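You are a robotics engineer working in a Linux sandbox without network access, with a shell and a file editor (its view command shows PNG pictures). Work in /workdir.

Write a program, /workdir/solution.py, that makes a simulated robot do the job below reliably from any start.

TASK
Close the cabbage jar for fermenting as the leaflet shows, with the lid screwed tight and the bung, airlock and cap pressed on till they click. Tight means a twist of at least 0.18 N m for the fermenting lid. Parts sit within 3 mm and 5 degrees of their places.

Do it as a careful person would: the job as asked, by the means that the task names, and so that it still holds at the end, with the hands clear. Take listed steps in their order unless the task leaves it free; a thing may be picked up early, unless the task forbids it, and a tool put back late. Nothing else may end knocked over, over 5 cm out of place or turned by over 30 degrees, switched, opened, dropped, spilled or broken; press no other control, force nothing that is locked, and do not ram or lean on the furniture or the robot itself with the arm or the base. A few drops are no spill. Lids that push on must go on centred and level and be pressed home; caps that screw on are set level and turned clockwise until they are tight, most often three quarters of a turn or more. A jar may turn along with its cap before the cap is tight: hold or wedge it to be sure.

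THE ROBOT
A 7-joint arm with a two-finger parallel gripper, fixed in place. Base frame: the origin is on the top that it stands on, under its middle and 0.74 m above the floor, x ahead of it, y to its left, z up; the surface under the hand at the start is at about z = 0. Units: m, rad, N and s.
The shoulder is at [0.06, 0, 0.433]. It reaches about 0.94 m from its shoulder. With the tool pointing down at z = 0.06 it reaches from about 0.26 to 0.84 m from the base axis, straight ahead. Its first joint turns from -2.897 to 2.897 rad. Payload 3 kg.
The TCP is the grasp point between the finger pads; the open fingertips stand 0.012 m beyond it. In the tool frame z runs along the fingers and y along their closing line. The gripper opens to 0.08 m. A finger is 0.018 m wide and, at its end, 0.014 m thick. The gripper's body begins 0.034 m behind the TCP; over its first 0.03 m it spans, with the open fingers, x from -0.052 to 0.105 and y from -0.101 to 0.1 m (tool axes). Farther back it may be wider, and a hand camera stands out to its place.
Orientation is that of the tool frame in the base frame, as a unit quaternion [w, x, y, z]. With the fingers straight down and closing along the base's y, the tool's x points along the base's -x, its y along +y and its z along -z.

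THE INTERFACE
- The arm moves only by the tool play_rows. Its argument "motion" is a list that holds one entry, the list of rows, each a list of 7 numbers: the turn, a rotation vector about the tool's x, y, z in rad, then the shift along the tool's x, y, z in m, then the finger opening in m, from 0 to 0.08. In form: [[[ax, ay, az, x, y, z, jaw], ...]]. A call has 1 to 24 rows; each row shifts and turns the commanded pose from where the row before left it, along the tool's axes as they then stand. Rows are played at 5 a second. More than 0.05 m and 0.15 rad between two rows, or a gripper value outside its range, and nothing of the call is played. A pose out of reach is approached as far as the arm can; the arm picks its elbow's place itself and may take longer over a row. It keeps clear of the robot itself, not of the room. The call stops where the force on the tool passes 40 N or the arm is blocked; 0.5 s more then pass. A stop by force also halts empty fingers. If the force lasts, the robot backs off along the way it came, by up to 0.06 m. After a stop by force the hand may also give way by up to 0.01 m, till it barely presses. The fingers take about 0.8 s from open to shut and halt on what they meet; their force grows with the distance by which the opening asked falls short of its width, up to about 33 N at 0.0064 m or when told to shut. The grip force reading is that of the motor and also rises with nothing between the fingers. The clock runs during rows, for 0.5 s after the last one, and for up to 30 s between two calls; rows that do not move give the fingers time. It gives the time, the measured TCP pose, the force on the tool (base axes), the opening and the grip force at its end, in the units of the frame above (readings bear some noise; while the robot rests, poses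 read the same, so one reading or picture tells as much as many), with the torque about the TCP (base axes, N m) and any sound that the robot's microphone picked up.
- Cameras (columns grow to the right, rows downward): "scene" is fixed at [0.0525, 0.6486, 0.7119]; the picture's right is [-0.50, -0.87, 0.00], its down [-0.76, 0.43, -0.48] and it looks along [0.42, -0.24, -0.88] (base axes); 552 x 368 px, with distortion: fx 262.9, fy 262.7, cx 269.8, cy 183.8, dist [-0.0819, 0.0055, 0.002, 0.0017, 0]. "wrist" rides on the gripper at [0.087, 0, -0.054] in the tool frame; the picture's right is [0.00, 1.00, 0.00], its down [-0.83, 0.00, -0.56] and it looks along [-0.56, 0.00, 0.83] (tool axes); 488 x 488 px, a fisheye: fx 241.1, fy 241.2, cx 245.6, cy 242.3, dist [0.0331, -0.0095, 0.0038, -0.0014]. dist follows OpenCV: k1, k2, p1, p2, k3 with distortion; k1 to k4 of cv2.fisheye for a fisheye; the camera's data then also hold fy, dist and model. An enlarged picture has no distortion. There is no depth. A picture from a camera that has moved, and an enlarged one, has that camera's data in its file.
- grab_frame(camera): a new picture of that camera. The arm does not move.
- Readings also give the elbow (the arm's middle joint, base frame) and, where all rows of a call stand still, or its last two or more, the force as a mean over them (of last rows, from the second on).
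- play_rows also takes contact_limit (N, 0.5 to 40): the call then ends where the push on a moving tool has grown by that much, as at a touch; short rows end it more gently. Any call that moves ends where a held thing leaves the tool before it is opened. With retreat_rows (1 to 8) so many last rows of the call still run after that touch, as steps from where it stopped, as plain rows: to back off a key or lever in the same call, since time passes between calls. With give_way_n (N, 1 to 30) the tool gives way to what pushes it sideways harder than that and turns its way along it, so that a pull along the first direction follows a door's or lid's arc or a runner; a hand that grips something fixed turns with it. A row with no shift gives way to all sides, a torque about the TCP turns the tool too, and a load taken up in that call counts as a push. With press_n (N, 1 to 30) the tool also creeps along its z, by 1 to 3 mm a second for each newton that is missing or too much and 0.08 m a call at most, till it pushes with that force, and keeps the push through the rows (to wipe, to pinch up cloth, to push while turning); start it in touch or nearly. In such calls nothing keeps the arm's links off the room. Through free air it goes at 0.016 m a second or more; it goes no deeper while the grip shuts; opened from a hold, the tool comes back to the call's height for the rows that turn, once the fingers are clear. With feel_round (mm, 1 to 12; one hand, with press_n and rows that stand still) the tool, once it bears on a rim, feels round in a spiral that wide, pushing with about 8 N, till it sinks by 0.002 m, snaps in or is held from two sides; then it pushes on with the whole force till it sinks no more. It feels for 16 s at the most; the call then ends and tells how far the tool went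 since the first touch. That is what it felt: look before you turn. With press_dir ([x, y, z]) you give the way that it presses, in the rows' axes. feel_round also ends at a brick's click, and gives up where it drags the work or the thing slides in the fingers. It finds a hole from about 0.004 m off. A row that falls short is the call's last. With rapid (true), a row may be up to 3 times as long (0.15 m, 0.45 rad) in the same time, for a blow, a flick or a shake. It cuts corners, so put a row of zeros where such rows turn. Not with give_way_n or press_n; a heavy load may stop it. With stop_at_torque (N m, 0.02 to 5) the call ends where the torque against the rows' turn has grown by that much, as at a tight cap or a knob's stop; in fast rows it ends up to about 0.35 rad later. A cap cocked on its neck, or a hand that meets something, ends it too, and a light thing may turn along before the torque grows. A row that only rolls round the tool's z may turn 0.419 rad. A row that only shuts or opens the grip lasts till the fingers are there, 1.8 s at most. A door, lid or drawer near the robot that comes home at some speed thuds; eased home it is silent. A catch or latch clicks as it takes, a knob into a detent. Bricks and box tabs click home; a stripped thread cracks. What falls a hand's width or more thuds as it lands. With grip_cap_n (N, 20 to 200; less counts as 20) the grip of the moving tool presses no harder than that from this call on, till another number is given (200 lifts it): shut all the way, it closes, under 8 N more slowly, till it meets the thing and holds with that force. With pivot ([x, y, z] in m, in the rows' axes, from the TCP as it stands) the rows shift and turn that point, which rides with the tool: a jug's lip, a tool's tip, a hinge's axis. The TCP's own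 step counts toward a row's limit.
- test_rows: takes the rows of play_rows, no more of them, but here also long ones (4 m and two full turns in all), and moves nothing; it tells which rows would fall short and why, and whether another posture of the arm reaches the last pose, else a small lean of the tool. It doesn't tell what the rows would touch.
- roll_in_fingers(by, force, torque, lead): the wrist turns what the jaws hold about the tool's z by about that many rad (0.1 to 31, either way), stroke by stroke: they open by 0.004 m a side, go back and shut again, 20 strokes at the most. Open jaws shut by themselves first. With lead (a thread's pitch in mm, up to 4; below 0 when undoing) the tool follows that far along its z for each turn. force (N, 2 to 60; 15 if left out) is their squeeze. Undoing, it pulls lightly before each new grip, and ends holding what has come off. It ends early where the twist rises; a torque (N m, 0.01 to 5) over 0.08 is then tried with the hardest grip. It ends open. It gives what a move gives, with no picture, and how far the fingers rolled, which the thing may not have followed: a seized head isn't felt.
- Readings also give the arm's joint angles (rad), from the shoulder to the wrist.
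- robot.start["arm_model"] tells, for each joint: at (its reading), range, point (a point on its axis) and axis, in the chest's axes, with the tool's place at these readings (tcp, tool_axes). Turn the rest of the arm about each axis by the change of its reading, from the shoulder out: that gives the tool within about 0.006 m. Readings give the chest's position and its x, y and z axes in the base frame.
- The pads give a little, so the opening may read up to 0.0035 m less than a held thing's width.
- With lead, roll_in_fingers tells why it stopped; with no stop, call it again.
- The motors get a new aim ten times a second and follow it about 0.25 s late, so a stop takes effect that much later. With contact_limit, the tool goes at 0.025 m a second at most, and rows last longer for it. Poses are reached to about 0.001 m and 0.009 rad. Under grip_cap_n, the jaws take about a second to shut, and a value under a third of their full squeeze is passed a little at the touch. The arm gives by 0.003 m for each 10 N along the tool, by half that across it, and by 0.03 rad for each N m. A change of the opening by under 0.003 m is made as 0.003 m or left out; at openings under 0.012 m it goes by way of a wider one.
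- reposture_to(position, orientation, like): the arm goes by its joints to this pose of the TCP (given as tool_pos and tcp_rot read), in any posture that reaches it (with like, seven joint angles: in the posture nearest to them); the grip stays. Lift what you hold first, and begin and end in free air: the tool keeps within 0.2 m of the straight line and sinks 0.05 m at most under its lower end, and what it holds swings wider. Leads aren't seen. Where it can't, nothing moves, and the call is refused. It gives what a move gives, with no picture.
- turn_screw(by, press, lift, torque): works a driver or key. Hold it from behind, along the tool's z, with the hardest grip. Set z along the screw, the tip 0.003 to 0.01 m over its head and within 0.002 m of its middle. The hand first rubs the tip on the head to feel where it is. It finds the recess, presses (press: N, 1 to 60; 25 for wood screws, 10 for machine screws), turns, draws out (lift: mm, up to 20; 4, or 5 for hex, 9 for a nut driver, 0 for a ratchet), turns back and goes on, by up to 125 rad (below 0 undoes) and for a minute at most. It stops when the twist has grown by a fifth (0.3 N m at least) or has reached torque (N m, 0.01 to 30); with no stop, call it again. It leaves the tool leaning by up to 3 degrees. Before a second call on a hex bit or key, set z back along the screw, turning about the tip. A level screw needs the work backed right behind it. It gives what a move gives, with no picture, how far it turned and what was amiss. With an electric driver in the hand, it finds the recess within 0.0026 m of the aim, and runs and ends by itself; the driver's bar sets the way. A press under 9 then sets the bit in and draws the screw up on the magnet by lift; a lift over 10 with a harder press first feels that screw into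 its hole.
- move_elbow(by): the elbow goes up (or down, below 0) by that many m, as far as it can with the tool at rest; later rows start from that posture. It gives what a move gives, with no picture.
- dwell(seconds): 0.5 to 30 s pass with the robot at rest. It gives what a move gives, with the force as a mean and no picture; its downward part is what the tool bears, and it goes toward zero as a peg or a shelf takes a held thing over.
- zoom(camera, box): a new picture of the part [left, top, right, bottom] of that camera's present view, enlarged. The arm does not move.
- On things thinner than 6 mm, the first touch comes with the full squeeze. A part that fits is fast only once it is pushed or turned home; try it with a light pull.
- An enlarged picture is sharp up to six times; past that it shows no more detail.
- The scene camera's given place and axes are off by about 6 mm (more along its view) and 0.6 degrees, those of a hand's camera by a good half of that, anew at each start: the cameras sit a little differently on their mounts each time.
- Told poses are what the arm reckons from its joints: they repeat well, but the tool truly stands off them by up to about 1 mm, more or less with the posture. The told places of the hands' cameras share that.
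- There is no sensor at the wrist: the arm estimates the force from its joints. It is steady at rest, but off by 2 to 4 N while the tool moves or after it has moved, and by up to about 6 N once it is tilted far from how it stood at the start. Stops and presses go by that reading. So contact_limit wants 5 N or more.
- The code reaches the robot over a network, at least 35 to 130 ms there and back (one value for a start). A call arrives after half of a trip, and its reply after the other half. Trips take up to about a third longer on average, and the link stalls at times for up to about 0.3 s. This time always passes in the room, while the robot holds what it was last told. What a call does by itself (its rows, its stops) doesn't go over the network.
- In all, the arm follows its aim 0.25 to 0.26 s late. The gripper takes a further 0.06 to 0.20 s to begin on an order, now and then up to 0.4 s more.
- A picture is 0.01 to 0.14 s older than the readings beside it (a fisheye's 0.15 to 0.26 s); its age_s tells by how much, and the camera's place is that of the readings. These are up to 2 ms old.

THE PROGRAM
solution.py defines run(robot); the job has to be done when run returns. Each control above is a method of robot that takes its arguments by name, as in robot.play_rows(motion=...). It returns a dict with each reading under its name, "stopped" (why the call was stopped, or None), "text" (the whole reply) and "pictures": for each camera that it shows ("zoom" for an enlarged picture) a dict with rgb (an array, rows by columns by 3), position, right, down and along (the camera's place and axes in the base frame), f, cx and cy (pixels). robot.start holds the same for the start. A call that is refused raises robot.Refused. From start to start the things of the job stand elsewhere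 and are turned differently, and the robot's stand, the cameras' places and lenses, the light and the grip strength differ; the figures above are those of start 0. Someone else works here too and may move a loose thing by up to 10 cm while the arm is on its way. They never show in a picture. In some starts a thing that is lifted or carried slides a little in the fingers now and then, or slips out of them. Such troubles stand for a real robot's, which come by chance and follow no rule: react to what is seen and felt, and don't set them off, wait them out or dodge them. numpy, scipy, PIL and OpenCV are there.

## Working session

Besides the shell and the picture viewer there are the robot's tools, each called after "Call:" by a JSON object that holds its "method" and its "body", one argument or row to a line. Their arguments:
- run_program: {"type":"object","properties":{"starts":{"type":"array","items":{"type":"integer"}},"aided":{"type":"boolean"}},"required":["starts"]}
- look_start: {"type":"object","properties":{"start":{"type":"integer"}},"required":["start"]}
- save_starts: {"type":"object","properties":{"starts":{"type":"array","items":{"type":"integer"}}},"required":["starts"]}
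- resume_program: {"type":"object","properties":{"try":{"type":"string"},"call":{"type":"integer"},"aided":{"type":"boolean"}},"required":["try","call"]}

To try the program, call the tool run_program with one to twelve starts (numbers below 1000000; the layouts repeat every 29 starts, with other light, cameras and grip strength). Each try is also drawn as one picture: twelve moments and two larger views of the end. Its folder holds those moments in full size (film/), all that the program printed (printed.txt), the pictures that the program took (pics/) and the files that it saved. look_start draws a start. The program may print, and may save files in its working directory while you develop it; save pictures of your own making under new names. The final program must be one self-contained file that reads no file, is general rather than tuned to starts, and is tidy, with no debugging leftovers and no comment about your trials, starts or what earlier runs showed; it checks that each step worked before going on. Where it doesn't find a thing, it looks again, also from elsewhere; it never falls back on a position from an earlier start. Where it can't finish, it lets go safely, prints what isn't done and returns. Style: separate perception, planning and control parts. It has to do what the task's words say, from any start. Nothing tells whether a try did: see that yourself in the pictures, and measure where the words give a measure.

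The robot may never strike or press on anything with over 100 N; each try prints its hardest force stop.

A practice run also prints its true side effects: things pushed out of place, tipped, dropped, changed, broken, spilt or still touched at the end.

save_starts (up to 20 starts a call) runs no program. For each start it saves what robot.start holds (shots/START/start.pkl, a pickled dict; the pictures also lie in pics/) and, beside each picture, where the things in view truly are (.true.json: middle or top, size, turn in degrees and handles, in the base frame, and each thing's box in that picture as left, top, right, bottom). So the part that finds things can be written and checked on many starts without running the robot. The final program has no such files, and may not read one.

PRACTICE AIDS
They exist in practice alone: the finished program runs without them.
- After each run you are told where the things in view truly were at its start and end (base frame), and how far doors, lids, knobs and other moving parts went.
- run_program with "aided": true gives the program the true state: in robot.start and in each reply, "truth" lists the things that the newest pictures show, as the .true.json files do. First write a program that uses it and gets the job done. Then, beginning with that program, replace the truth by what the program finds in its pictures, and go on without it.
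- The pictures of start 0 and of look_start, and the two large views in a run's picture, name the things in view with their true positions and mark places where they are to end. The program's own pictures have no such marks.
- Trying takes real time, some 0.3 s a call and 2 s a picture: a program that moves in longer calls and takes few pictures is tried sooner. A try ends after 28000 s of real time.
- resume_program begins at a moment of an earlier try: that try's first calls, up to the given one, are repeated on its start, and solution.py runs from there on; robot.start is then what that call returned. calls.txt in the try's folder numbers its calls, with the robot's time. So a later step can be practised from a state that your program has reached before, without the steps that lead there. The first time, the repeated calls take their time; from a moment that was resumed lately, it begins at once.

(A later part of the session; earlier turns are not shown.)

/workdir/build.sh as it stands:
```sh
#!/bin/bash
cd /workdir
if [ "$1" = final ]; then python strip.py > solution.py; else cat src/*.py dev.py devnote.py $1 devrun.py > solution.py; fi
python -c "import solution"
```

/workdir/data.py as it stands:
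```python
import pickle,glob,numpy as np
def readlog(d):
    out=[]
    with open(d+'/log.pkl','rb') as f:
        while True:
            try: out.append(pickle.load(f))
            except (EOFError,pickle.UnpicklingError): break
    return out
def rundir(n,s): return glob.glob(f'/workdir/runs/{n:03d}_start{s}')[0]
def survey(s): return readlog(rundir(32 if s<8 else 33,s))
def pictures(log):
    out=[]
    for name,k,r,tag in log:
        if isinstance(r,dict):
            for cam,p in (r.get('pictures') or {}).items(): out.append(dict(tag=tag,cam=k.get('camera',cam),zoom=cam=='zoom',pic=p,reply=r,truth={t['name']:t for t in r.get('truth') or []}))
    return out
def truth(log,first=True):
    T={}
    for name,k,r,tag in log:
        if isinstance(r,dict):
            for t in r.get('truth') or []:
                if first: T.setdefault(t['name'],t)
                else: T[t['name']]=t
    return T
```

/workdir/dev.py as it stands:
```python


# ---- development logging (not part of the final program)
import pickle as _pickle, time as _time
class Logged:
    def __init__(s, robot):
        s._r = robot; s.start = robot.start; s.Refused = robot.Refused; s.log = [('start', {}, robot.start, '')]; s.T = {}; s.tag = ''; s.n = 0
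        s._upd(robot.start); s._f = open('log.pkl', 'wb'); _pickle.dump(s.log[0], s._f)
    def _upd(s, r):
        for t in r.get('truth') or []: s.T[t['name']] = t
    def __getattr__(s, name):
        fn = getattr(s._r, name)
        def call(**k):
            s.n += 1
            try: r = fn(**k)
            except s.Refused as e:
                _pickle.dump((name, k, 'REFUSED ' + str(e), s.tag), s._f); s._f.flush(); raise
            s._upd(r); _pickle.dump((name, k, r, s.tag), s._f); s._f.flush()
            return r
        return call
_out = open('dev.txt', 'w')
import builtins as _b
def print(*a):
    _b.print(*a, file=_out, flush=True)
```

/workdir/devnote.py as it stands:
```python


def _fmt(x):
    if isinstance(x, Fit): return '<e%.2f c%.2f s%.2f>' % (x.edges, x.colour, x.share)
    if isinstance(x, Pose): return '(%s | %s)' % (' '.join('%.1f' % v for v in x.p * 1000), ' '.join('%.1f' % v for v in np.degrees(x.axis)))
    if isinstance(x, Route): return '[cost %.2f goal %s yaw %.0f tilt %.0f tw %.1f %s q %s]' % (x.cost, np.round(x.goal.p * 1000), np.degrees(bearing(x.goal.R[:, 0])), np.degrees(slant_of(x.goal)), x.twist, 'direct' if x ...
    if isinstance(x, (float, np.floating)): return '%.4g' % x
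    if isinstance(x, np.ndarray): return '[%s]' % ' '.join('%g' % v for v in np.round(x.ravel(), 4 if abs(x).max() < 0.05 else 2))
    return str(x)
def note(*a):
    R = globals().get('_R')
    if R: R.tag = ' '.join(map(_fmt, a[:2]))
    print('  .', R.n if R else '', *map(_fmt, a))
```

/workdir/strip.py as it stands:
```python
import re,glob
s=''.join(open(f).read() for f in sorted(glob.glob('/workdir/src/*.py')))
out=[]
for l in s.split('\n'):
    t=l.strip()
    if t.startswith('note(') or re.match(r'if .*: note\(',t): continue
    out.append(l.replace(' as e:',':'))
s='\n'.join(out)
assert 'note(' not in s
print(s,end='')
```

```bash
cd /workdir && sed -n 245,260p src/10_things.py; sed -n 1,156p src/31_plan.py
```

```text
             Box(mm(-32, -36, -100), mm(32, 36, -70)),
             Box(mm(-52, -22, -100), mm(-20, 22, -45)),
             Box(mm(30, -12, -112), mm(80, 12, -66)),
             Box(mm(68, -22, -92), mm(116, 22, -40)),
             Box(mm(-24, -92, -142), mm(24, 92, -100)),
             Tube(*mm(-160, -100, 46))]


def fingers(opening):
    """The two fingers, in the tool frame; they widen towards the hand."""
    steps = ((-9, 12, 0, 14, 9), (-18, -9, 2, 22, 10), (-34, -18, 6, 33, 11))
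    return [Box(mm(-half, inner, bottom), mm(half, outer, top),
                Pose(side * Y * opening / 2, turn(Z * np.pi * (side < 0))))
            for side in (1, -1) for bottom, top, inner, outer, half in steps]


@dataclass
class Route:
    """A way down to a goal at one orientation: from top, at carrying height, by way of near."""
    goal: Pose
    lead: np.ndarray            # from the goal to near
    opening: float              # of the fingers
    cost: float = 0.0
    twist: float = 0.0          # the hand can turn this far clockwise about the upright at the goal
    direct: bool = True         # a part taken this way can go on the jar without a new grip
    aside: float = 0.0          # the hand stands this far off the part; the fingers slide it over as they shut
    gap: float = 0.0            # between the hand at the goal and the nearest obstacle
    rise: np.ndarray = None     # from near to top
    path: np.ndarray = None     # the joint angles at each of the stations

    @property
    def near(self):
        return self.goal + self.lead

    def stations(self):
        """Poses along the way, from the far end of the twist up to the top."""
        angles = np.linspace(self.twist, 0, 1 + int(2.2 * abs(self.twist)))[:-1]
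        return ([self.goal.turned(-Z * angle) for angle in angles]
                + [self.goal + self.lead * share for share in (0, 0.33, 0.67, 1)]
                + [self.near + self.rise * share for share in (0.15, 0.3, 0.5, 0.75, 1)])


@functools.lru_cache
def hand_points(opening):
    return np.concatenate([solid.skin(0.012) for solid in HAND_BODY]
                          + [solid.skin(0.005) for solid in fingers(opening)])


def load_points(part, hold):
    """Points on a held part, in the tool frame; hold is the tool's pose in the part's frame."""
    return hold.local(np.concatenate([solid.skin(0.008) for solid in part.shape.solids]))


def clearance(points, solids):
    """The least distance from some points to some solids, counted up to 0.05."""
    middle = (points.min(0) + points.max(0)) / 2
    reach = norm(points - middle).max() + 0.05
    return min([0.05] + [solid.distance(points).min() for solid in solids if solid.distance(middle) < reach])


def sieve(routes, solids, most=4000):
    """Drops the routes at whose goal the hand plainly lies in a solid, and thins out the rest if they are many."""
    places = np.reshape([route.goal.p for route in routes], (-1, 3))
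    axes = np.reshape([route.goal.R for route in routes], (-1, 3, 3))
    alive = np.arange(len(routes))
    for point in np.concatenate([solid.skin(0.035) for solid in HAND_BODY]):
        alive = alive[distance(solids, places[alive] + axes[alive] @ point) > 0]
    return [routes[i] for i in alive[::1 + len(alive) // most]]


def slant_of(hold):
    """The tilt of the hand on a part that stands upright; positive with the camera lifted."""
    return np.arctan2(hold.R[2, 0], -hold.R[2, 2])


def fingertip_drop(tilt):
    return 0.012 * np.cos(tilt) + 0.009 * abs(np.sin(tilt))


def hand_drop(tilt):
    """How far below the TCP the lowest point of the tilted hand is."""
    x, _, z = hand_points(0.08).T
    return (np.multiply.outer(np.cos(tilt), z) - np.multiply.outer(np.sin(tilt), x)).max(-1)


YAWS = np.arange(24) * np.pi / 12
TILTS = (0.0, 0.1, -0.1, 0.2, -0.2, 0.3, -0.3, 0.4, -0.4, 0.52, -0.52, 0.7, -0.7, 0.85, 1.0)
RELEASE_TILTS = np.arange(-0.7, 1.41, 0.02)
# The lowest heights of the TCP at which both hand and wrist stay off the table.
RELEASE_HEIGHTS = np.maximum(hand_drop(RELEASE_TILTS) + 0.003, 0.1 - WRIST * np.cos(RELEASE_TILTS))


def grip_height(part, tilt):
    """How far above the foot of an upright part the TCP takes it."""
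    return max(part.grip, part.floor + fingertip_drop(tilt) + 0.001)


@functools.lru_cache
def standing_grips(part):
    """Grips on an upright part: the tool's pose in the part's frame, the opening on the way, and a cost."""
    return [(Pose(R=turn(Z * yaw)) @ Pose((0, offset, grip_height(part, tilt)), hand_down(0.0, tilt)),
             part.width + 0.016, 0.8 * abs(tilt))
            for yaw, tilt, offset in itertools.product(YAWS, TILTS, {part.offset, -part.offset})]


@functools.lru_cache
def any_grips(part, lean, fine=False):
    """The same for a part at any lean; best across its axis, else askew. The fine choice is for tight corners."""
    yaws = np.arange(72) * np.pi / 36 if fine else YAWS
    tilts = np.arange(-0.5, 1.35, 0.1) if fine else (-0.52, -0.43, -0.35, -0.18, 0, 0.18, 0.35, 0.6, 0.7, 0.8, 0.9, 1)
    pose, grips = part.resting(np.zeros(3), lean), []
    skin = pose @ np.concatenate([solid.skin(0.002) for solid in part.shape.solids])
    heights = (part.grip, 0.67 * part.height, 0.5 * part.height, 0.15 * part.height)
    shifts = (0, 0.004, -0.004) if fine else (0,)
    for yaw, tilt, along, shift, offset in itertools.product(yaws, tilts, heights, shifts, {part.offset, -part.offset}):
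        skew = abs(np.sin(yaw) * np.sin(lean))
        if skew > 0.1 and (tilt > 0.65 or along == part.grip) and not fine:
            continue
        tool = Pose(pose @ (Z * along) + shift * heading(yaw), hand_down(yaw, tilt)) @ Pose(Y * offset)
        lowest = hand_drop(tilt) + 0.0035 + 0.021 * (part is AIRLOCK and skew > 0.9)
        tool = tool.at_height(max(tool.p[2], lowest))
        x, y, z = tool.local(skin).T
        between = y[(abs(x) < 0.01) & (z < 0.013) & (abs(y) < 0.05)]
        on_pads = y[(abs(x) < 0.008) & (abs(z) < 0.007) & (abs(y) < 0.05)]
        if len(on_pads) and 0.9 * part.width < np.ptp(between) < min(0.071, np.ptp(on_pads) / 0.85 + 0.001):
            grips.append((pose.inverse() @ tool @ Pose(Y * (between.min() + between.max()) / 2),
                          round(min(np.ptp(between) + 0.015, 0.08), 3),
                          0.4 * abs(tilt) + 2.5 * skew ** 2 + 20 * abs(along - 0.65 * part.height) + 80 * abs(shift)))
    return grips


@dataclass
class Release:
    """How a held part is let go on the table."""
    rank: int       # of the rest that it then takes, among the part's rests
    risk: float     # 0 if it is set right into that rest, 1 if it only just falls into it
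    tilt: float     # of the hand
    height: float   # of the TCP


def best_release(part, hold):
    """The release that brings a held part into the best rest that the tilt of the hand allows."""
    up = np.stack([np.sin(RELEASE_TILTS), 0 * RELEASE_TILTS, -np.cos(RELEASE_TILTS)], 1)
    held = hold.inverse()
    leans = np.arccos(np.clip(up @ held.axis, -1, 1))
    touching = part.foot_height(leans) - up @ held.p
    heights = np.maximum(touching, RELEASE_HEIGHTS)
    for rank, (lean, tolerance) in enumerate(part.rests):
        risks = (abs(leans - lean) / tolerance) ** 2 + ((heights - touching) / 0.012) ** 2
        i = (risks + 0.01 * abs(RELEASE_TILTS)).argmin()
        if risks[i] < 1 or rank == len(part.rests) - 1:
            return Release(rank, risks[i], RELEASE_TILTS[i], heights[i])


def settled(part, pose):
    """The pose that a part comes to rest in when it is let go."""
    lean, _ = min(part.rests, key=lambda rest: abs(pose.lean - rest[0]) / rest[1])
    return part.resting(flat(part.middle(pose)), lean, bearing(pose.axis) * (not is_round(lean)))


class Planner:
    """Chooses how the hand gets to things without touching anything else."""

    CARRY_HEIGHT = 0.33    # clears everything on the table
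    CLUTTER_HEIGHT = 0.14  # only the leaflet and the jar stand higher
    LEAST_GAP = 0.002
    SHOULDER_ROOM = 0.285  # the wrist stays this far from the shoulder
    NEW_GRIP_COST = 2.5
    ARM_SHAPES = ((0, 0), (0.7, 0), (-0.7, 0), (0, 2.4), (0, -2.4))  # swivel of the elbow, flip of the wrist
```

```bash
cd /workdir && cat src/50_job.py
```

```text
@dataclass
class Load:
    """What the fingers hold."""
    part: Part
    hold: Pose      # the tool's pose in the part's frame
    origin: Route   # by which it was taken
    width: float    # the opening as it read when the grip was taken


class Handler:
    """Moves the hand about, finds loose parts, picks them up and puts them down."""

    def __init__(self, robot):
        self.arm, self.world = Arm(robot), World()
        self.eyes = Eyes(self.arm)
        self.planner = Planner(Kinematics(robot.start), self.world)
        self.route = None
        self.load = None

    def enter(self, routes):
        """Goes over to the first route that the robot confirms, and returns that route."""
        refused = []
        for route in routes:
            traits = np.r_[route.path[-1], route.twist]
            if all(abs(traits - other).max() > 0.25 for other in refused):
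                if self.cross_to(route):
                    return route
                refused.append(traits)
                if len(refused) == 10:
                    break
        raise NoWay("the hand finds no clear way")

    def cross_to(self, route):
        """Goes from the present route to the upper stretch of another. A load goes no higher than it has to.
        Returns whether the hand got there, and can follow the rest of the route."""
        points, stations = hand_points(round(self.arm.opening, 2)), (-1, -1)
        if self.load:
            points = np.r_[points, load_points(self.load.part, self.load.hold)]
            stations = self.planner.crossing(self.route, route, points) if self.route else stations
        note("route", route, stations)
        self.leave(stations[0])
        hops = self.planner.transit(self.arm.joints, route.path[stations[1]], points)
        if not hops or not all(self.arm.jump(*hop) for hop in hops):
            return False
        return not route.lead.any() or self.arm.can_follow(route.stations()[stations[1] - 1::-1])

    def descend(self, route):
        self.route = route
        if not self.load:
            self.arm.jaw = route.opening
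        self.arm.move(route.near + 0.15 * route.rise)
        self.arm.move(route.near, step=0.012)

    def lift(self):
        """Goes back up the last stretch of the present route. A part that sticks on the jar is left there."""
        here, route, load = self.arm.pose, self.route, self.load
        below_near = route.near.p[2] - here.p[2]
        if load and here.p[2] > 0.1 and below_near > 0.006:
            self.arm.move(here + 0.006 * Z, step=0.002)
            if self.arm.pull > 9:
                self.arm.move(here, step=0.002)
                self.let_go(route.opening)
                raise Trouble(f"the {load.part.name} sticks on the jar")
        if below_near > 0.002:
            self.arm.move(here + route.lead * below_near / route.lead[2], step=0.015)

    def leave(self, station=-1):
        """Goes back up the present route, from wherever on it the hand is, to its top or another station."""
        if self.route:
            self.lift()
            self.arm.move(Pose(self.route.stations()[station].p, self.arm.pose.R))
            self.route = None

    def wanted(self):
        return [part for part in PARTS
                if part not in self.world.fitted and not (self.load and self.load.part is part)]

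    def look_from(self, routes):
        """A wide view from the best of some outlooks, as a list; empty if none can be reached."""
        try:
            self.enter(routes)
        except NoWay:
            return []
        return [self.eyes.wide()]

    def seek(self, part):
        """The pose of a loose part; if that is not known, looks from more and more places."""
        azimuth = bearing(self.world.last_seen.get(part, self.world.holder).p - self.planner.kinematics.foot)
        outlooks = [(0, 0.42, False), (0, 0.42, True), (0.5, 0.6, False), (-0.5, 0.6, False)]
        outlooks += [(swing, 0.42, inward) for swing in (0.7, -0.7, 1.4, -1.4, -2.1) for inward in (True, False)]
        views = []
        for swing, radius, inward in outlooks:
            if part not in self.world.loose:
                views = views[-1:] + self.look_from(self.planner.over_table(azimuth + swing, radius, inward))
                self.world.study(views, self.wanted())
        if part not in self.world.loose:
            raise Trouble(f"the {part.name} is nowhere to be seen")
        return self.world.loose[part]

    def take(self, part):
        """Picks a part up. Returns False if the hand finds no clear way to it."""
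        for _ in range(6):
            pose = self.seek(part)
            routes = itertools.chain(self.planner.to_part(part, pose), self.planner.to_cornered(part, pose))
            try:
                route = self.enter(routes)
            except NoWay:
                return False
            if self.world.study([self.eyes.wide()], self.wanted()):
                continue
            self.descend(route)
            seen = self.world.look_again(self.eyes.close(part.middle(pose), part.shape.size / 2 + 0.03), part)
            if seen:
                hold = pose.inverse() @ route.goal
                shift, angle = route.goal.gap(seen @ hold)
                note("correction", shift, angle, route.gap)
                if shift + 0.1 * angle < min(0.008, 0.001 + route.gap / 2):
                    self.route = replace(route, goal=seen @ hold)
                    self.close_on(part, seen)
                    del self.world.loose[part]
                    self.lift()
                    return True
        raise Trouble(f"the {part.name} is never where it was last seen")

    def close_on(self, part, pose):
        """Goes down the last stretch of the present route and shuts the fingers on a part."""
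        route = self.route
        self.arm.move(route.goal + 0.6 * route.lead, step=0.012)
        if any(self.arm.feel(route.goal + share * route.lead, 9) for share in (0.15, 0)):
            raise Trouble(f"the hand touched something on its way to the {part.name}")
        self.arm.grip(part.squeeze)
        note("gripped", part.name, self.arm.opening, self.arm.reading["grasp_force"], self.arm.pose.p - route.goal.p)
        give = 0.007 if part is BUNG else 0.0045
        if not part.width - give < self.arm.opening < route.opening - 0.003:
            raise Trouble(f"the fingers shut to {1000 * self.arm.opening:.0f} mm, which is not the {part.name}")
        self.load = Load(part, pose.inverse() @ route.goal @ Pose(-Y * route.aside), route, self.arm.opening)

    def see_hold(self, gripped=True):
        """How the part sits between the fingers now, or None if it does not show there."""
        part, hold = self.load.part, self.load.hold
        view = self.eyes.close(part.middle(self.arm.pose @ hold.inverse()), part.shape.size / 2 + 0.025)
        return find_in_hand(view, part, hold, gripped)

    def check_hold(self):
        hold = self.see_hold()
        if hold is None:
            raise Trouble(f"the {self.load.part.name} does not show between the fingers")
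        self.load.hold = hold

    def still_holds(self):
        """A slip that the robot told of is checked by eye: a lightly held part can set off a false alarm."""
        return (self.load and self.arm.opening > self.load.width - 0.002
                and (not self.arm.slipped or self.see_hold()))

    def let_go(self, opening):
        self.arm.grip(opening)
        self.load = None

    def put_down(self):
        """Sets the held part down where it is easy to take again, or else where it came from."""
        load = self.load
        try:
            route = self.enter(self.planner.to_table(load.part, load.hold, load.origin.opening))
        except NoWay:
            route = self.enter([load.origin])
        self.descend(route)
        if not self.arm.feel(route.goal + 0.004 * Z, 6):
            self.arm.feel(route.goal + 0.0005 * -Z, 6, step=0.001)
        rest = settled(load.part, route.goal @ load.hold.inverse())
        self.world.loose[load.part] = self.world.last_seen[load.part] = rest
        self.let_go(route.opening)
        self.leave()


# ======================================================================================
# The job
# ======================================================================================

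class Job(Handler):
    """Builds the jar up part by part."""

    ATTEMPTS = 10
    NUDGES = [0.00055 * np.sqrt(k) * heading(2.4 * k) for k in range(10)]

    def survey(self):
        """Finds the jar, sets the hand camera right on its holder, and looks over the table."""
        foot, views = self.planner.kinematics.foot, [self.eyes.first["wrist"]]
        fit = find_holder(views[0]) or find_holder(self.eyes.first["scene"])
        azimuth = bearing(self.arm.pose.p - foot)
        for stop in sorted(np.arange(-2.1, 2.2, 0.6), key=lambda angle: abs(angle - azimuth)):
            if not fit:
                fit = best([find_holder(view) for view in self.look_from(self.planner.over_table(stop, 0.42))], 0)
        if not fit:
            raise Trouble("the jar is nowhere to be seen")
        self.world.holder = fit.pose
        azimuth = bearing(fit.pose.p - foot)
        for swing, radius in ((0.9, 0.42), (0.4, 0.55), (-1.5, 0.38), (-0.85, 0.42), (-0.2, 0.42)):
            views += self.look_from(self.planner.over_table(azimuth + swing, radius))
        fit = best([find_holder(view) for view in views[-2:]], 0) or fit
        self.world.holder = fit.pose
        for _ in range(2):
            close = self.jar_views((1, 0, -1), self.world.holder.p + 0.04 * Z, 0.13)
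            holder = calibrate(self.world.holder, close, views)
            if holder:
                self.world.holder = holder
                self.world.see_neck(close[::2])
                note("holder", holder, self.eyes.cameras["wrist"].error)
                self.world.study(views, PARTS)
                return
        raise Trouble("the views of the jar's holder do not agree")

    def jar_views(self, sides, point, radius):
        views = []
        for side in sides:
            self.enter(self.planner.over_jar(side))
            views.append(self.eyes.close(point, radius))
        return views

    def fetch(self, part):
        """Picks a part up in a grip that fits the jar. If other parts hem it in, they are moved away first."""
        for _ in range(8):
            if self.take(part):
                if self.load.origin.direct:
                    return
            elif not any(self.take(other) for other in self.world.neighbours(part)):
                self.world.forget(part)
                raise NoWay("the hand finds no clear way to it")
            self.put_down()
        raise Trouble(f"there is no grip on the {part.name} that fits the jar")

    def insert(self, part):
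        """Lowers the held part on to its seat; where it sticks, tries again a little to the side.
        The bung goes in more easily at some turns than at others, so it is also turned between tries."""
        try:
            route = self.enter(self.planner.to_jar(part, self.load.hold))
        except NoWay:
            self.planner.rule_out(part, self.load.hold)
            raise
        seated = route.goal @ self.load.hold.inverse()
        self.descend(route)
        self.arm.clicked = False
        for nudge, swing in zip(self.NUDGES, itertools.cycle((0.0, np.pi / 4 * (part is BUNG)))):
            self.check_hold()
            self.route = replace(route, goal=(seated + nudge) @ self.load.hold)
            if self.lower(part, seated.turned(Z * swing) + nudge):
                self.world.fitted[part] = seated
                return
            self.lift()
        raise Trouble(f"the {part.name} does not go on")

    def lower(self, part, pose):
        """Brings the held part down to a pose, slowly enough not to jolt the jar. Returns whether it got there.

        The bung first finds its hole in the soft grip, and is then gripped hard and pressed in.
        """
        hold, above = self.load.hold, part.mouth - pose.p[2]
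        goal = pose @ hold
        self.arm.move(goal + Z * (above + 0.011))
        if self.arm.pose.gap(goal)[1] < 0.012:
            goal = Pose(pose.p, self.arm.pose.R @ hold.R.T) @ hold
        for gap in (0.008, 0.005, 0.0025):
            self.arm.move(goal + Z * (above + gap))
        note("at mouth", (self.arm.pose.p - goal.p) * 1000, (self.arm.pose @ hold.inverse()).lean)

        def arrived():
            note("lowered", (self.arm.pose.p - goal.p) * 1000, self.arm.reading["wrist_force"], self.arm.clicked)
            return self.arm.clicked or self.arm.pose.p[2] - goal.p[2] < part.play

        if part is BUNG:
            self.arm.feel(goal + Z * (above - 0.003), 10, step=0.0005)
            self.push_bung(goal.p[2] + 0.0008)
            return arrived()
        for _ in range(2):
            self.arm.feel(goal, 6, step=0.001)
            if arrived():
                if part in (DISC, WEIGHT):
                    self.arm.settle(goal.at_height(self.arm.pose.p[2]))
                return True
        return False

    def take_fitted(self, part):
        """Takes a new grip from above on a part that is on the jar."""
        pose = self.world.fitted[part]
        self.descend(self.enter(self.planner.to_fitted(part, pose)))
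        self.close_on(part, pose)

    def turned(self):
        """How far the hand has turned clockwise from the goal of its route."""
        middle = self.route.twist / 2
        return middle + wrap(bearing(self.route.goal.R[:, 0]) - bearing(self.arm.pose.R[:, 0]) - middle)

    def arc(self, angle, step, rise=0.0, pitch=0.0):
        """Poses about the held part's axis, from the present turn of the hand to the given one.
        They begin higher by rise, and sink by pitch for each full turn."""
        start, goal = self.turned(), self.route.goal.at_height(self.arm.pose.p[2] + rise)
        return [goal.turned(-Z * stop, (goal @ self.load.hold.inverse()).p) + Z * pitch * (start - stop) / (2 * np.pi)
                for stop in np.linspace(start, angle, 2 + int(abs(angle - start) / step))[1:]]

    def even_hold(self):
        """The present hold, as it would be had the part not slid in the fingers."""
        return Pose(Z * grip_height(self.load.part, slant_of(self.load.hold)), self.load.hold.R)

    def grip_again(self, squeeze):
        """Opens the fingers, turns back to where the twist began, and shuts them evenly on the part."""
        load = self.load
        self.arm.grip(load.part.width + 0.016)
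        self.arm.sweep(self.arc(0.0, 0.14, rise=0.003))
        seen = self.see_hold(gripped=False)
        if seen is None:
            raise Trouble(f"the {load.part.name} does not show on the jar")
        load.hold = self.even_hold()
        self.route.goal = Pose(self.arm.pose @ seen.inverse().p, self.route.goal.R @ load.hold.R.T) @ load.hold
        self.arm.settle(self.route.goal)
        note("settled", self.route.goal.local(self.arm.pose.p) * 1000)
        self.arm.grip(squeeze)
        note("gripped again", self.route.goal.local(self.arm.pose.p) * 1000, self.arm.opening, self.arm.reading["grasp_force"], self.arm.reading["wrist_force"])
        if abs(self.arm.opening - load.part.width) > 0.0045:
            raise Trouble(f"the fingers missed the {load.part.name}")

    def screw_tight(self):
        """Turns the lid until the torque stops it, and stops it again as soon as it is turned on."""
        was_hard, stopped, total = False, "", 0.0
        while total < 16:
            slid = self.load.hold.gap(self.even_hold())[0] > 0.0025
            if slid or self.turned() > self.route.twist - 0.2 or (stopped and not was_hard):
                self.grip_again(LID.squeeze)
            start, (step, torque) = self.turned(), (0.04, 0.5) if was_hard else (0.1, 0.4)
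            rise = np.clip(-(self.arm.pull + 3) * self.arm.GIVE / 2, -0.001, 0.001)
            end = min(start + 23.5 * step, self.route.twist)
            stopped = self.arm.twist(self.arc(end, step, rise, THREAD_PITCH), torque)
            angle, height = self.turned() - start, (self.arm.pose @ self.load.hold.inverse()).p[2] - LID.seat
            note("twist", angle, stopped[:40], height * 1000, self.arm.reading["torque"], self.arm.reading["wrist_force"], self.arm.opening)
            if "torque" in stopped and was_hard and angle < 0.35:
                if height > 0.003:
                    raise Trouble("the lid jams before it is down")
                return
            was_hard, total = "torque" in stopped, total + max(angle, 0.3)
        raise Trouble("the lid turns without getting tight")

    def press(self, forces, floor=0.0):
        """Presses with each force in turn, until there is a click, the hand is down at floor, or it skids aside."""
        start = self.arm.pose.p
        for force in forces:
            self.arm.press(force)
            note("pressed", force, (self.arm.pose.p - self.route.goal.p) * 1000, self.arm.reading["wrist_force"], self.arm.clicked)
            if self.arm.clicked or self.arm.pose.p[2] < floor or norm(flat(self.arm.pose.p - start)) > 0.0025:
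                break
        self.arm.ease_off()
        note("eased", (self.arm.pose.p - self.route.goal.p) * 1000, self.arm.reading["wrist_force"])

    def push_bung(self, floor=0.0):
        """Grips the bung hard and slides it down its hole, with too little force to jolt the jar."""
        self.arm.grip(0.0)
        if not self.arm.clicked:
            self.press((10, 15, 20, 20), floor)

    def press_home(self, part):
        if part is BUNG and not self.arm.clicked:
            self.turn_to_click(part)
        if not self.arm.clicked:
            self.press((10, 15, 20, 25, 30))
        if not self.arm.clicked:
            raise Trouble(f"the {part.name} does not click")

    def loosen(self, squeeze):
        """Eases the grip without letting go, and centres the twist on the part as it stands."""
        self.arm.grip(squeeze)
        self.check_hold()
        foot = self.load.hold.inverse().p
        self.route.goal += flat(self.arm.pose @ foot - self.route.goal @ foot)

    def turn_to_click(self, part):
        """Turns a part in its seat. The grip is light, so that its snap does not jolt what lies in the jar."""
        for take_hold in (self.loosen, self.grip_again, self.grip_again):
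            take_hold(part.width - 0.0018)
            note("light", self.arm.opening, self.arm.reading["grasp_force"], self.arm.reading["wrist_force"], self.arm.clicked)
            start, end = self.turned(), self.route.twist
            for angle in np.linspace(start, end, 2 + int(abs(end - start) / 0.21))[1:]:
                if not self.arm.clicked:
                    self.arm.sweep(self.arc(angle, 0.11))
                    note("turned", angle, (self.arm.pose.p - self.route.goal.p) * 1000, self.arm.reading["wrist_force"], self.arm.reading["grasp_force"], self.arm.clicked)
            if self.arm.clicked:
                return
        self.grip_again(0.0)

    def inspect(self, part):
        """Looks at the jar from two sides, and notes whether and where it carries the part."""
        self.world.fitted.pop(part, None)
        seat = self.world.seat(part)
        views = self.jar_views((1, -1), part.middle(seat), part.shape.size / 2 + 0.035)
        if part in (DISC, WEIGHT):
            self.world.see_neck(views)
        pose = find_on_jar(views, part, seat)
        if pose:
            self.world.fitted[part] = pose.at_height(max(pose.p[2], part.seat))

    def set_right(self, part):
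        """Takes hold of a part that is on the jar already, and brings it to its seat if it is not there."""
        pose, seat, centred = self.world.fitted[part], self.world.seat(part), self.world.centred(part)
        self.take_fitted(part)
        if part in (DISC, WEIGHT) and pose.p[2] < seat.p[2] + part.play:
            self.arm.settle(self.route.goal + flat(seat.p - pose.p))
        elif not centred:
            del self.world.fitted[part]
            self.insert(part)
        elif part is BUNG:
            self.push_bung()

    def put_on(self, part):
        """One attempt at a step of the leaflet."""
        if part in self.world.fitted:
            self.set_right(part)
        else:
            self.fetch(part)
            self.insert(part)
            if part is AIRLOCK and not self.arm.clicked:
                self.let_go(part.width + part.ease)
                self.take_fitted(part)
        if part is LID:
            self.screw_tight()
        elif part in SNAP_FITS:
            self.press_home(part)
        self.let_go(part.width + part.ease)
        self.inspect(part)
        if not self.is_home(part):
            raise Trouble(f"the {part.name} does not sit right on the jar")

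    def is_home(self, part):
        return part in self.world.fitted and (self.arm.clicked if part in SNAP_FITS else self.world.seated(part))

    def clear_hand(self):
        """Gets the hand empty and up after a mishap."""
        part = self.load and self.load.part
        if part not in self.world.fitted and self.still_holds():
            self.put_down()
            self.world.study([self.eyes.wide()], [part])
        else:
            if part:
                self.world.last_seen[part] = Pose(self.arm.pose.p)
            self.let_go(max(self.arm.jaw, self.route.opening if self.route else 0.08))
            self.leave()

    def recover(self, part):
        """Notes where a mishap came, clears the hand, and finds out if the part is on the jar."""
        at_jar = norm(flat(self.arm.pose.p - self.world.holder.p)) < 0.1
        if self.route:
            self.planner.mishaps.append(self.route.goal)
        self.clear_hand()
        if at_jar and part not in self.world.loose:
            self.inspect(part)

    def complete(self, part):
        self.arm.clicked = False
        for attempt in range(self.ATTEMPTS):
            try:
                if attempt:
                    self.recover(part)
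                if part is LID or not self.is_home(part):
                    self.put_on(part)
                return
            except Trouble as trouble:
                print(f"{part.name}: {trouble}")
        raise Trouble(f"the {part.name} could not be put on")

    def give_up(self):
        """Leaves the hand empty and clear of everything, as far as that can be done."""
        for _ in range(2):
            try:
                self.clear_hand()
                return
            except Trouble as trouble:
                print(f"While letting go: {trouble}")


def run(robot):
    job, todo = Job(robot), list(PARTS)
    try:
        job.survey()
        while todo:
            note("=====", todo[0].name)
            job.complete(todo[0])
            todo.pop(0)
        print("The jar is closed.")
    except Trouble as trouble:
        print(f"Stopped: {trouble}. Not done: {', '.join(part.name for part in todo)}.")
        job.give_up()
```

```bash
cd /workdir && cat src/40_arm.py; cat x20.py res.py x6.py x10.py devrun.py
```

```text
# ======================================================================================
# Control
# ======================================================================================

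class Arm:
    """The robot's motion calls, in terms of poses. Every move starts from the measured pose."""

    GIVE = 0.0003  # of the arm along the tool, for each newton

    def __init__(self, robot):
        self.robot, self.reading = robot, robot.start
        self.jaw = 0.08          # the opening that the rows ask for
        self.clicked = False     # a snap was heard, and no pop after it
        self.slipped = False     # since the last grip, the robot has told of a thing leaving the fingers
        self.at_rest = True
        self.lag = np.zeros(3)   # how far the last short move ended from its goal
        self.trim = Pose()       # from the reading to the pose that the latest picture gave

    @property
    def _told(self):
        quaternion = np.roll(self.reading["tcp_rot"], -1)
        return Pose(self.reading["tool_pos"], Rotation.from_quat(quaternion).as_matrix())

    @property
    def pose(self):
        return self._told @ self.trim

    def align(self, pose):
        """Takes a better value for the present pose."""
        self.trim = self._told.inverse() @ pose

    @property
    def joints(self):
        return np.array(self.reading["joint angles"])

    @property
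    def opening(self):
        return self.reading["opening"]

    @property
    def pull(self):
        """The downward force on the tool."""
        return -self.reading["wrist_force"][2]

    def call(self, name, **arguments):
        try:
            return getattr(self.robot, name)(**arguments)
        except self.robot.Refused as refusal:
            note("refused", name, str(refusal))
            raise NoWay(f"the robot refused {name} ({refusal})") from None

    def _read(self, reply, watch_load=True):
        self.reading, self.at_rest, self.lag = reply, False, np.zeros(3)
        for sound in re.findall("snap|click|pop", str(reply.get("heard"))):
            self.clicked = sound != "pop"
        if watch_load and "left the tool" in (reply["stopped"] or ""):
            self.slipped = True
            raise Trouble("it slipped out of the fingers")
        return reply["stopped"]

    def _row(self, start, end):
        return [*turn_vector(start.R.T @ end.R).tolist(), *start.local(end.p).tolist(), float(self.jaw)]

    def _rows_through(self, poses):
        return [self._row(*pair) for pair in zip([self.pose] + poses, poses)]

    def _rows(self, goal, step):
        start = self.pose + -self.lag / 2
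        shift, angle = start.gap(goal)
        shares = np.linspace(0, 1, 2 + int(max(shift / step, angle / 0.14)))
        poses = [start.towards(goal, share) for share in shares]
        return [self._row(*pair) for pair in zip(poses, poses[1:])]

    def _still(self, count):
        return [self._row(Pose(), Pose())] * count

    def _play(self, rows, **options):
        """Plays rows; returns why they were stopped, if they were."""
        for first in range(0, len(rows), 24):
            stopped = self._read(self.call("play_rows", motion=[rows[first:first + 24]], **options))
            if stopped:
                return stopped
        return None

    def rest(self):
        if not self.at_rest:
            self._read(self.call("dwell", seconds=0.5))
            self.at_rest = True

    def can_follow(self, poses):
        return "every row is in reach" in self.call("test_rows", motion=[self._rows_through(poses)])["text"]

    def jump(self, pose, posture):
        """Goes by the joints, through free air. Returns False if the robot finds no way."""
        quaternion = np.roll(Rotation.from_matrix(pose.R).as_quat(), 1)
        try:
            stopped = self._read(self.call(
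                "reposture_to", position=pose.p.tolist(), orientation=quaternion.tolist(), like=posture.tolist()))
        except NoWay:
            return False
        if stopped:
            raise Trouble(f"the arm stopped on its way ({stopped})")
        return True

    def move(self, goal, step=0.03):
        short = self.pose.gap(goal)[0] < 0.005
        stopped = self._play(self._rows(goal, step))
        if stopped or self.pose.gap(goal)[0] > 0.01:
            raise Trouble(f"the hand did not get where it was sent ({stopped or 'out of reach'})")
        self.lag = (self.pose.p - goal.p) * short

    def settle(self, goal):
        """Moves, and corrects what a press or the friction of the joints leaves over."""
        for _ in range(6):
            self.move(goal)
            if self.pose.gap(goal)[0] < 0.0005:
                return

    def feel(self, goal, limit, step=0.01):
        """Moves slowly until the goal or a touch. Returns whether it was stopped."""
        return bool(self._play(self._rows(goal, step), contact_limit=limit))

    def grip(self, opening):
        """Opens or shuts the fingers. A soft thing that gives in the grip is not a slip."""
        self.jaw, self.slipped = opening, False
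        for _ in range(2):
            if not self._read(self.call("play_rows", motion=[self._still(1)]), watch_load=False):
                return

    def press(self, force):
        self._play(self._still(8), press_n=force, press_dir=(-self.pose.R[2]).tolist())

    def ease_off(self):
        """Lets a press fade, and takes back the depth by which the arm's aim still lies under the tool."""
        self.press(4)
        self._play([self._row(self.pose, self.pose + Z * max(0.0, -self.pull) * self.GIVE)])

    def twist(self, poses, torque):
        """Goes through poses until the torque grows by so much. Returns why it was stopped; empty if it was not."""
        return self._play(self._rows_through(poses), stop_at_torque=torque) or ""

    def sweep(self, poses):
        if self._play(self._rows_through(poses)):
            raise Trouble("the hand touched something as it turned")


class Eyes:
    """Takes pictures and wraps them as views."""

    def __init__(self, arm):
        self.arm = arm
        self.cameras = {"wrist": Camera(), "scene": Camera()}
        self.first = {name: self._wide_view(name, arm.reading["pictures"][name]) for name in self.cameras}

    def _view(self, name, picture):
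        body = HAND_SCREEN if name == "wrist" else HAND_BODY
        hand = [solid.moved(self.arm.pose) for solid in body + fingers(self.arm.opening)]
        view = View(picture, self.cameras[name], hand)
        if name == "wrist":
            self.arm.align(view.tool)
        return view

    def _wide_view(self, name, picture):
        view = self._view(name, picture)
        view.learn_wood()
        return view

    def wide(self):
        """The whole view from the hand."""
        self.arm.rest()
        return self._wide_view("wrist", self.arm.call("grab_frame", camera="wrist")["pictures"]["wrist"])

    def close(self, point, radius):
        """An enlarged view from the hand of everything within radius of a point."""
        self.arm.rest()
        lens = copy.copy(self.first["wrist"])
        lens.told = self.arm.pose @ CAMERA
        half = np.clip(radius / lens.pixel_size(point), lens.size[0] / 12, lens.size[0] / 3)
        middle = np.clip(lens.project(point), half, lens.size - half)
        box = np.r_[middle - half, middle + half].round().astype(int).tolist()
        return self._view("wrist", self.arm.call("zoom", camera="wrist", box=box)["pictures"]["zoom"])

def run(robot):
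    job = Job(robot)
    job.survey()
    note("=====", "follower disc")
    _dump(job, 'ckpt_disc.pkl')
    print("surveyed")

def _resume(robot):
    import glob
    t, p = robot.start['time'], robot.start['tool_pos']
    best_ = None
    for path in sorted(glob.glob('/workdir/runs/*/ckpt_*.pkl'), reverse=True):
        try: meta = _pickle.load(open(path + '.meta', 'rb'))
        except Exception: continue
        d = abs(meta[0] - t) / 1000 + norm(np.array(meta[1]) - p) + 0.01 * norm(np.array(meta[2]) - robot.start['joint angles'])
        if best_ is None or d < best_[0]: best_ = d, path
    note('resume from', best_, t)
    job = _load(best_[1], robot)
    job.arm.reading = robot.start
    job.arm.slipped = False; job.planner.mishaps = []; job.planner.jar_routes = {}
    w = job.world
    if not hasattr(w, 'wall'):
        place, across = w.leaflet.p, w.leaflet.R[:, 1]
        w.wall = w.table.edge(place, across * np.sign(across @ (place - w.holder.p)))
    name = best_[1].split('ckpt_')[1][:-4]
    return job, [part for part in PARTS[[p.name.split()[-1] for p in PARTS].index(name):]]

def run(robot):
    job, todo = _resume(robot)
    job.planner.jar_routes = {}
    try:
        while todo:
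            note("=====", todo[0].name)
            job.complete(todo[0])
            todo.pop(0)
        print("The jar is closed.")
    except Trouble as trouble:
        print(f"Stopped: {trouble}. Not done: {', '.join(part.name for part in todo)}.")

def run(robot):
    job, todo = _resume(robot)
    job.planner.jar_routes = {}
    note("=====", todo[0].name)
    job.complete(todo[0])
    print("done")

import io as _io
_KEEP = {k: v for k, v in list(globals().items()) if isinstance(v, (Part, Shape))}
_KEEP.update({'STAND%d' % i: s for i, s in enumerate(STAND)})
def _dump(job, path):
    ids = {id(v): k for k, v in _KEEP.items()}; ids[id(job.arm.robot)] = 'robot'
    class P(_pickle.Pickler):
        def persistent_id(s, o):
            if isinstance(o, type) and o.__module__ == __name__: return 'class:' + o.__name__
            return ids.get(id(o))
    for v in job.eyes.first.values(): v.cache = {}
    with open(path, 'wb') as f: P(f).dump(job)
    r = job.arm.reading; _pickle.dump((r['time'], r['tool_pos'], r['joint angles']), open(path + '.meta', 'wb'))
def _load(path, robot):
    class U(_pickle.Unpickler):
        def persistent_load(s, k): return robot if k == 'robot' else globals()[k[6:]] if k.startswith('class:') else _KEEP[k]
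    job = U(open(path, 'rb')).load(); job.arm.at_rest = False
    return job
if 'Job' in globals():
    _complete = Job.complete
    def _c(job, part):
        _dump(job, 'ckpt_%s.pkl' % part.name.split()[-1]); return _complete(job, part)
    Job.complete = _c
_run = run
def run(robot):
    import traceback, time
    robot = Logged(robot)
    globals()['_R'] = robot
    t0 = time.process_time()
    try: _run(robot)
    except Exception:
        print(traceback.format_exc()); _b.print('CRASH', traceback.format_exc()[-600:])
    import resource; note('cpu', time.process_time() - t0, 'MB', resource.getrusage(resource.RUSAGE_SELF).ru_maxrss // 1024)
    _b.print(*[l.strip()[:110] for l in open('dev.txt') if not l.startswith('  .')][-6:], sep='\n')
```

```bash
cd /workdir && ./build.sh && tail -30 solution.py | head -5; free -m
```

```text
def _dump(job, path):
    ids = {id(v): k for k, v in _KEEP.items()}; ids[id(job.arm.robot)] = 'robot'
    class P(_pickle.Pickler):
        def persistent_id(s, o):
            if isinstance(o, type) and o.__module__ == __name__: return 'class:' + o.__name__
               total        used        free      shared  buff/cache   available
Mem:            3984         421        3458          13         336        3563
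Swap:              0           0           0
```

Call:
{"method": "run_program", "body": {
  "starts": [23,22]
}}

```text
start 23: the program ran to its end; ended at 905 s after 513 calls; force stops 2, the hardest at 50 N; side effects: none; picture: runs/085_start23/film.png
truly, at the start (base frame, m): follower disc middle [0.375, -0.185, 0.025], turned -171.0 degrees; stoneware weight middle [0.499, 0.061, 0.02], turned -31.0 degrees; rim seal middle [0.576, -0.277, 0.006], turned -138.0 degrees; airlock bell middle [0.132, -0.148, 0.016], turned -151.0 degrees; fermenting lid middle [0.484, -0.122, 0.021], turned 100.0 degrees; rubber bung middle [0.272, -0.062, 0.011], turned -92.0 degrees; airlock middle [0.056, -0.274, 0.017], turned 176.0 degrees; airlock cap middle [0.341, -0.072, 0.008], turned 72.0 degrees; leaflet middle [0.257, -0.454, 0.133], turned 169.0 degrees; cabbage jar middle [0.26, -0.205, 0.079], turned -180.0 degrees
truly, at the end (base frame, m): follower disc middle [0.26, -0.204, 0.119], turned 107.0 degrees; stoneware weight middle [0.259, -0.203, 0.119], turned -111.0 degrees; airlock bell middle [0.262, -0.205, 0.218], turned -124.0 degrees; fermenting lid middle [0.26, -0.205, 0.151], turned -65.0 degrees; rubber bung middle [0.26, -0.205, 0.173], turned 19.0 degrees; airlock middle [0.261, -0.205, 0.207], turned -28.0 degrees; airlock cap middle [0.261, -0.206, 0.243], turned 88.0 degrees; cabbage jar middle [0.26, -0.205, 0.079], turned 175.0 degrees; leaflet middle [0.257, -0.454, 0.133], turned 169.0 degrees
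bung: it slipped out of the fingers
The jar is closed.

start 22: the program ran to its end; ended at 837 s after 527 calls; force stops 0; side effects: none; picture: runs/085_start22/film.png
truly, at the start (base frame, m): follower disc middle [0.087, -0.155, 0.025], turned -173.0 degrees; stoneware weight middle [0.241, 0.044, 0.02], turned 54.0 degrees; rim seal middle [0.155, 0.301, 0.006], turned 8.0 degrees; airlock bell middle [0.247, -0.294, 0.016], turned 101.0 degrees; fermenting lid middle [0.343, 0.16, 0.021], turned -10.0 degrees; rubber bung middle [0.316, -0.372, 0.011], turned 96.0 degrees; airlock middle [0.119, -0.467, 0.017], turned 97.0 degrees; airlock cap middle [0.357, -0.257, 0.008], turned 163.0 degrees; cabbage jar middle [0.255, -0.14, 0.079], turned -90.0 degrees; leaflet middle [0.559, -0.046, 0.133], turned -101.0 degrees; drying block middle [0.24, -0.47, 0.011], turned -90.0 degrees; kraut spoon middle [0.63, -0.54, 0.008], turned -78.0 degrees
truly, at the end (base frame, m): follower disc middle [0.256, -0.14, 0.119], turned -176.0 degrees; airlock bell middle [0.256, -0.141, 0.218], turned 148.0 degrees; fermenting lid middle [0.255, -0.14, 0.151], turned 127.0 degrees; rubber bung middle [0.255, -0.14, 0.174], turned 119.0 degrees; airlock middle [0.255, -0.141, 0.207], turned -45.0 degrees; airlock cap middle [0.256, -0.141, 0.243], turned -108.0 degrees; cabbage jar middle [0.255, -0.14, 0.079], turned -95.0 degrees; leaflet middle [0.559, -0.046, 0.133], turned -101.0 degrees; drying block middle [0.24, -0.47, 0.011], turned -90.0 degrees
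The jar is closed.
```

```bash
cd /workdir && python stops.py 85; tail -2 runs/085_start23/dev.txt runs/085_start22/dev.txt; W=190 ./part.sh 85 23 bell | head -50; cat part.sh stops.py
```

```text
085_start23 176 play_rows {'stop_at_torque': 0.4} stopped in row 3: the force on the tool passed its limit at 49 N (the readi [0.2596, -0.2062, 0.1747] twist 2.343
085_start23 177 play_rows {} stopped in row 1: the force on the tool passed its limit at 50 N (the readi [0.26, -0.2063, 0.1745] twist 0.2291
411 ===== bell
422 close look bell <e0.91 c0.98 s1.00> 0.0<e0.91 c0.98 s1.00> 3.1<e0.76 c0.99 s1.00>
426 gripped bell 0.022 22.2 [0 0.0009 0]
446 close look bell <e0.95 c0.87 s1.00> 0.0<e0.94 c0.87 s1.00> 1.6<e0.44 c0.63 s1.00> 1.6<e0.38 c0.67 s1.00> 3.1<e0.71 c0.80 s1.00>
450 gripped bell 0.022 22.4 [-0.0001 -0.0002 -0.0001]
458 in hand bell <e0.94 c0.78 s0.86> shift [0.76 0.26 -0.8] turn [-0.26 0.58 0.03]
462 at mouth [-0.27 -0.37 22.32] 0.01214
463 lowered [0.13 -0.47 0.23] [1.3, 2.7, 2.4] False
472 on jar bell <e0.70 c0.28 s1.00> (0.4 0.1 0.6 | 0.1 -0.6 57.3)
472 on jar, wider bell <e0.70 c0.28 s1.00> (0.4 0.1 0.6 | 0.1 -0.6 57.3)
#!/bin/bash
# part.sh RUN START part [drop]
awk -v p="===== $3" 'index($0,"=====")>0{on=index($0,p)>0} on' runs/$(printf %03d $1)_start$2/dev.txt | grep -v -E "${4:-route|correction}" | sed 's/^  \. //' | cut -c1-${W:-150}
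import sys,glob
from data import *
for run in sys.argv[1:]:
  for d in sorted(glob.glob('runs/%03d_start*'%int(run))):
    for i,(n,k,r,tag) in enumerate(readlog(d)):
        if isinstance(r,dict) and ('passed its limit' in (r.get('stopped') or '') or 'blocked' in (r.get('stopped') or '')): print(d[5:],i,n,{a:b for a,b in k.items() if a in('press_n','stop_at_torque','contact_limit')},r['stopped'][:75],r['tool_pos'],tag[:30])tail: option used in invalid context -- 2
```

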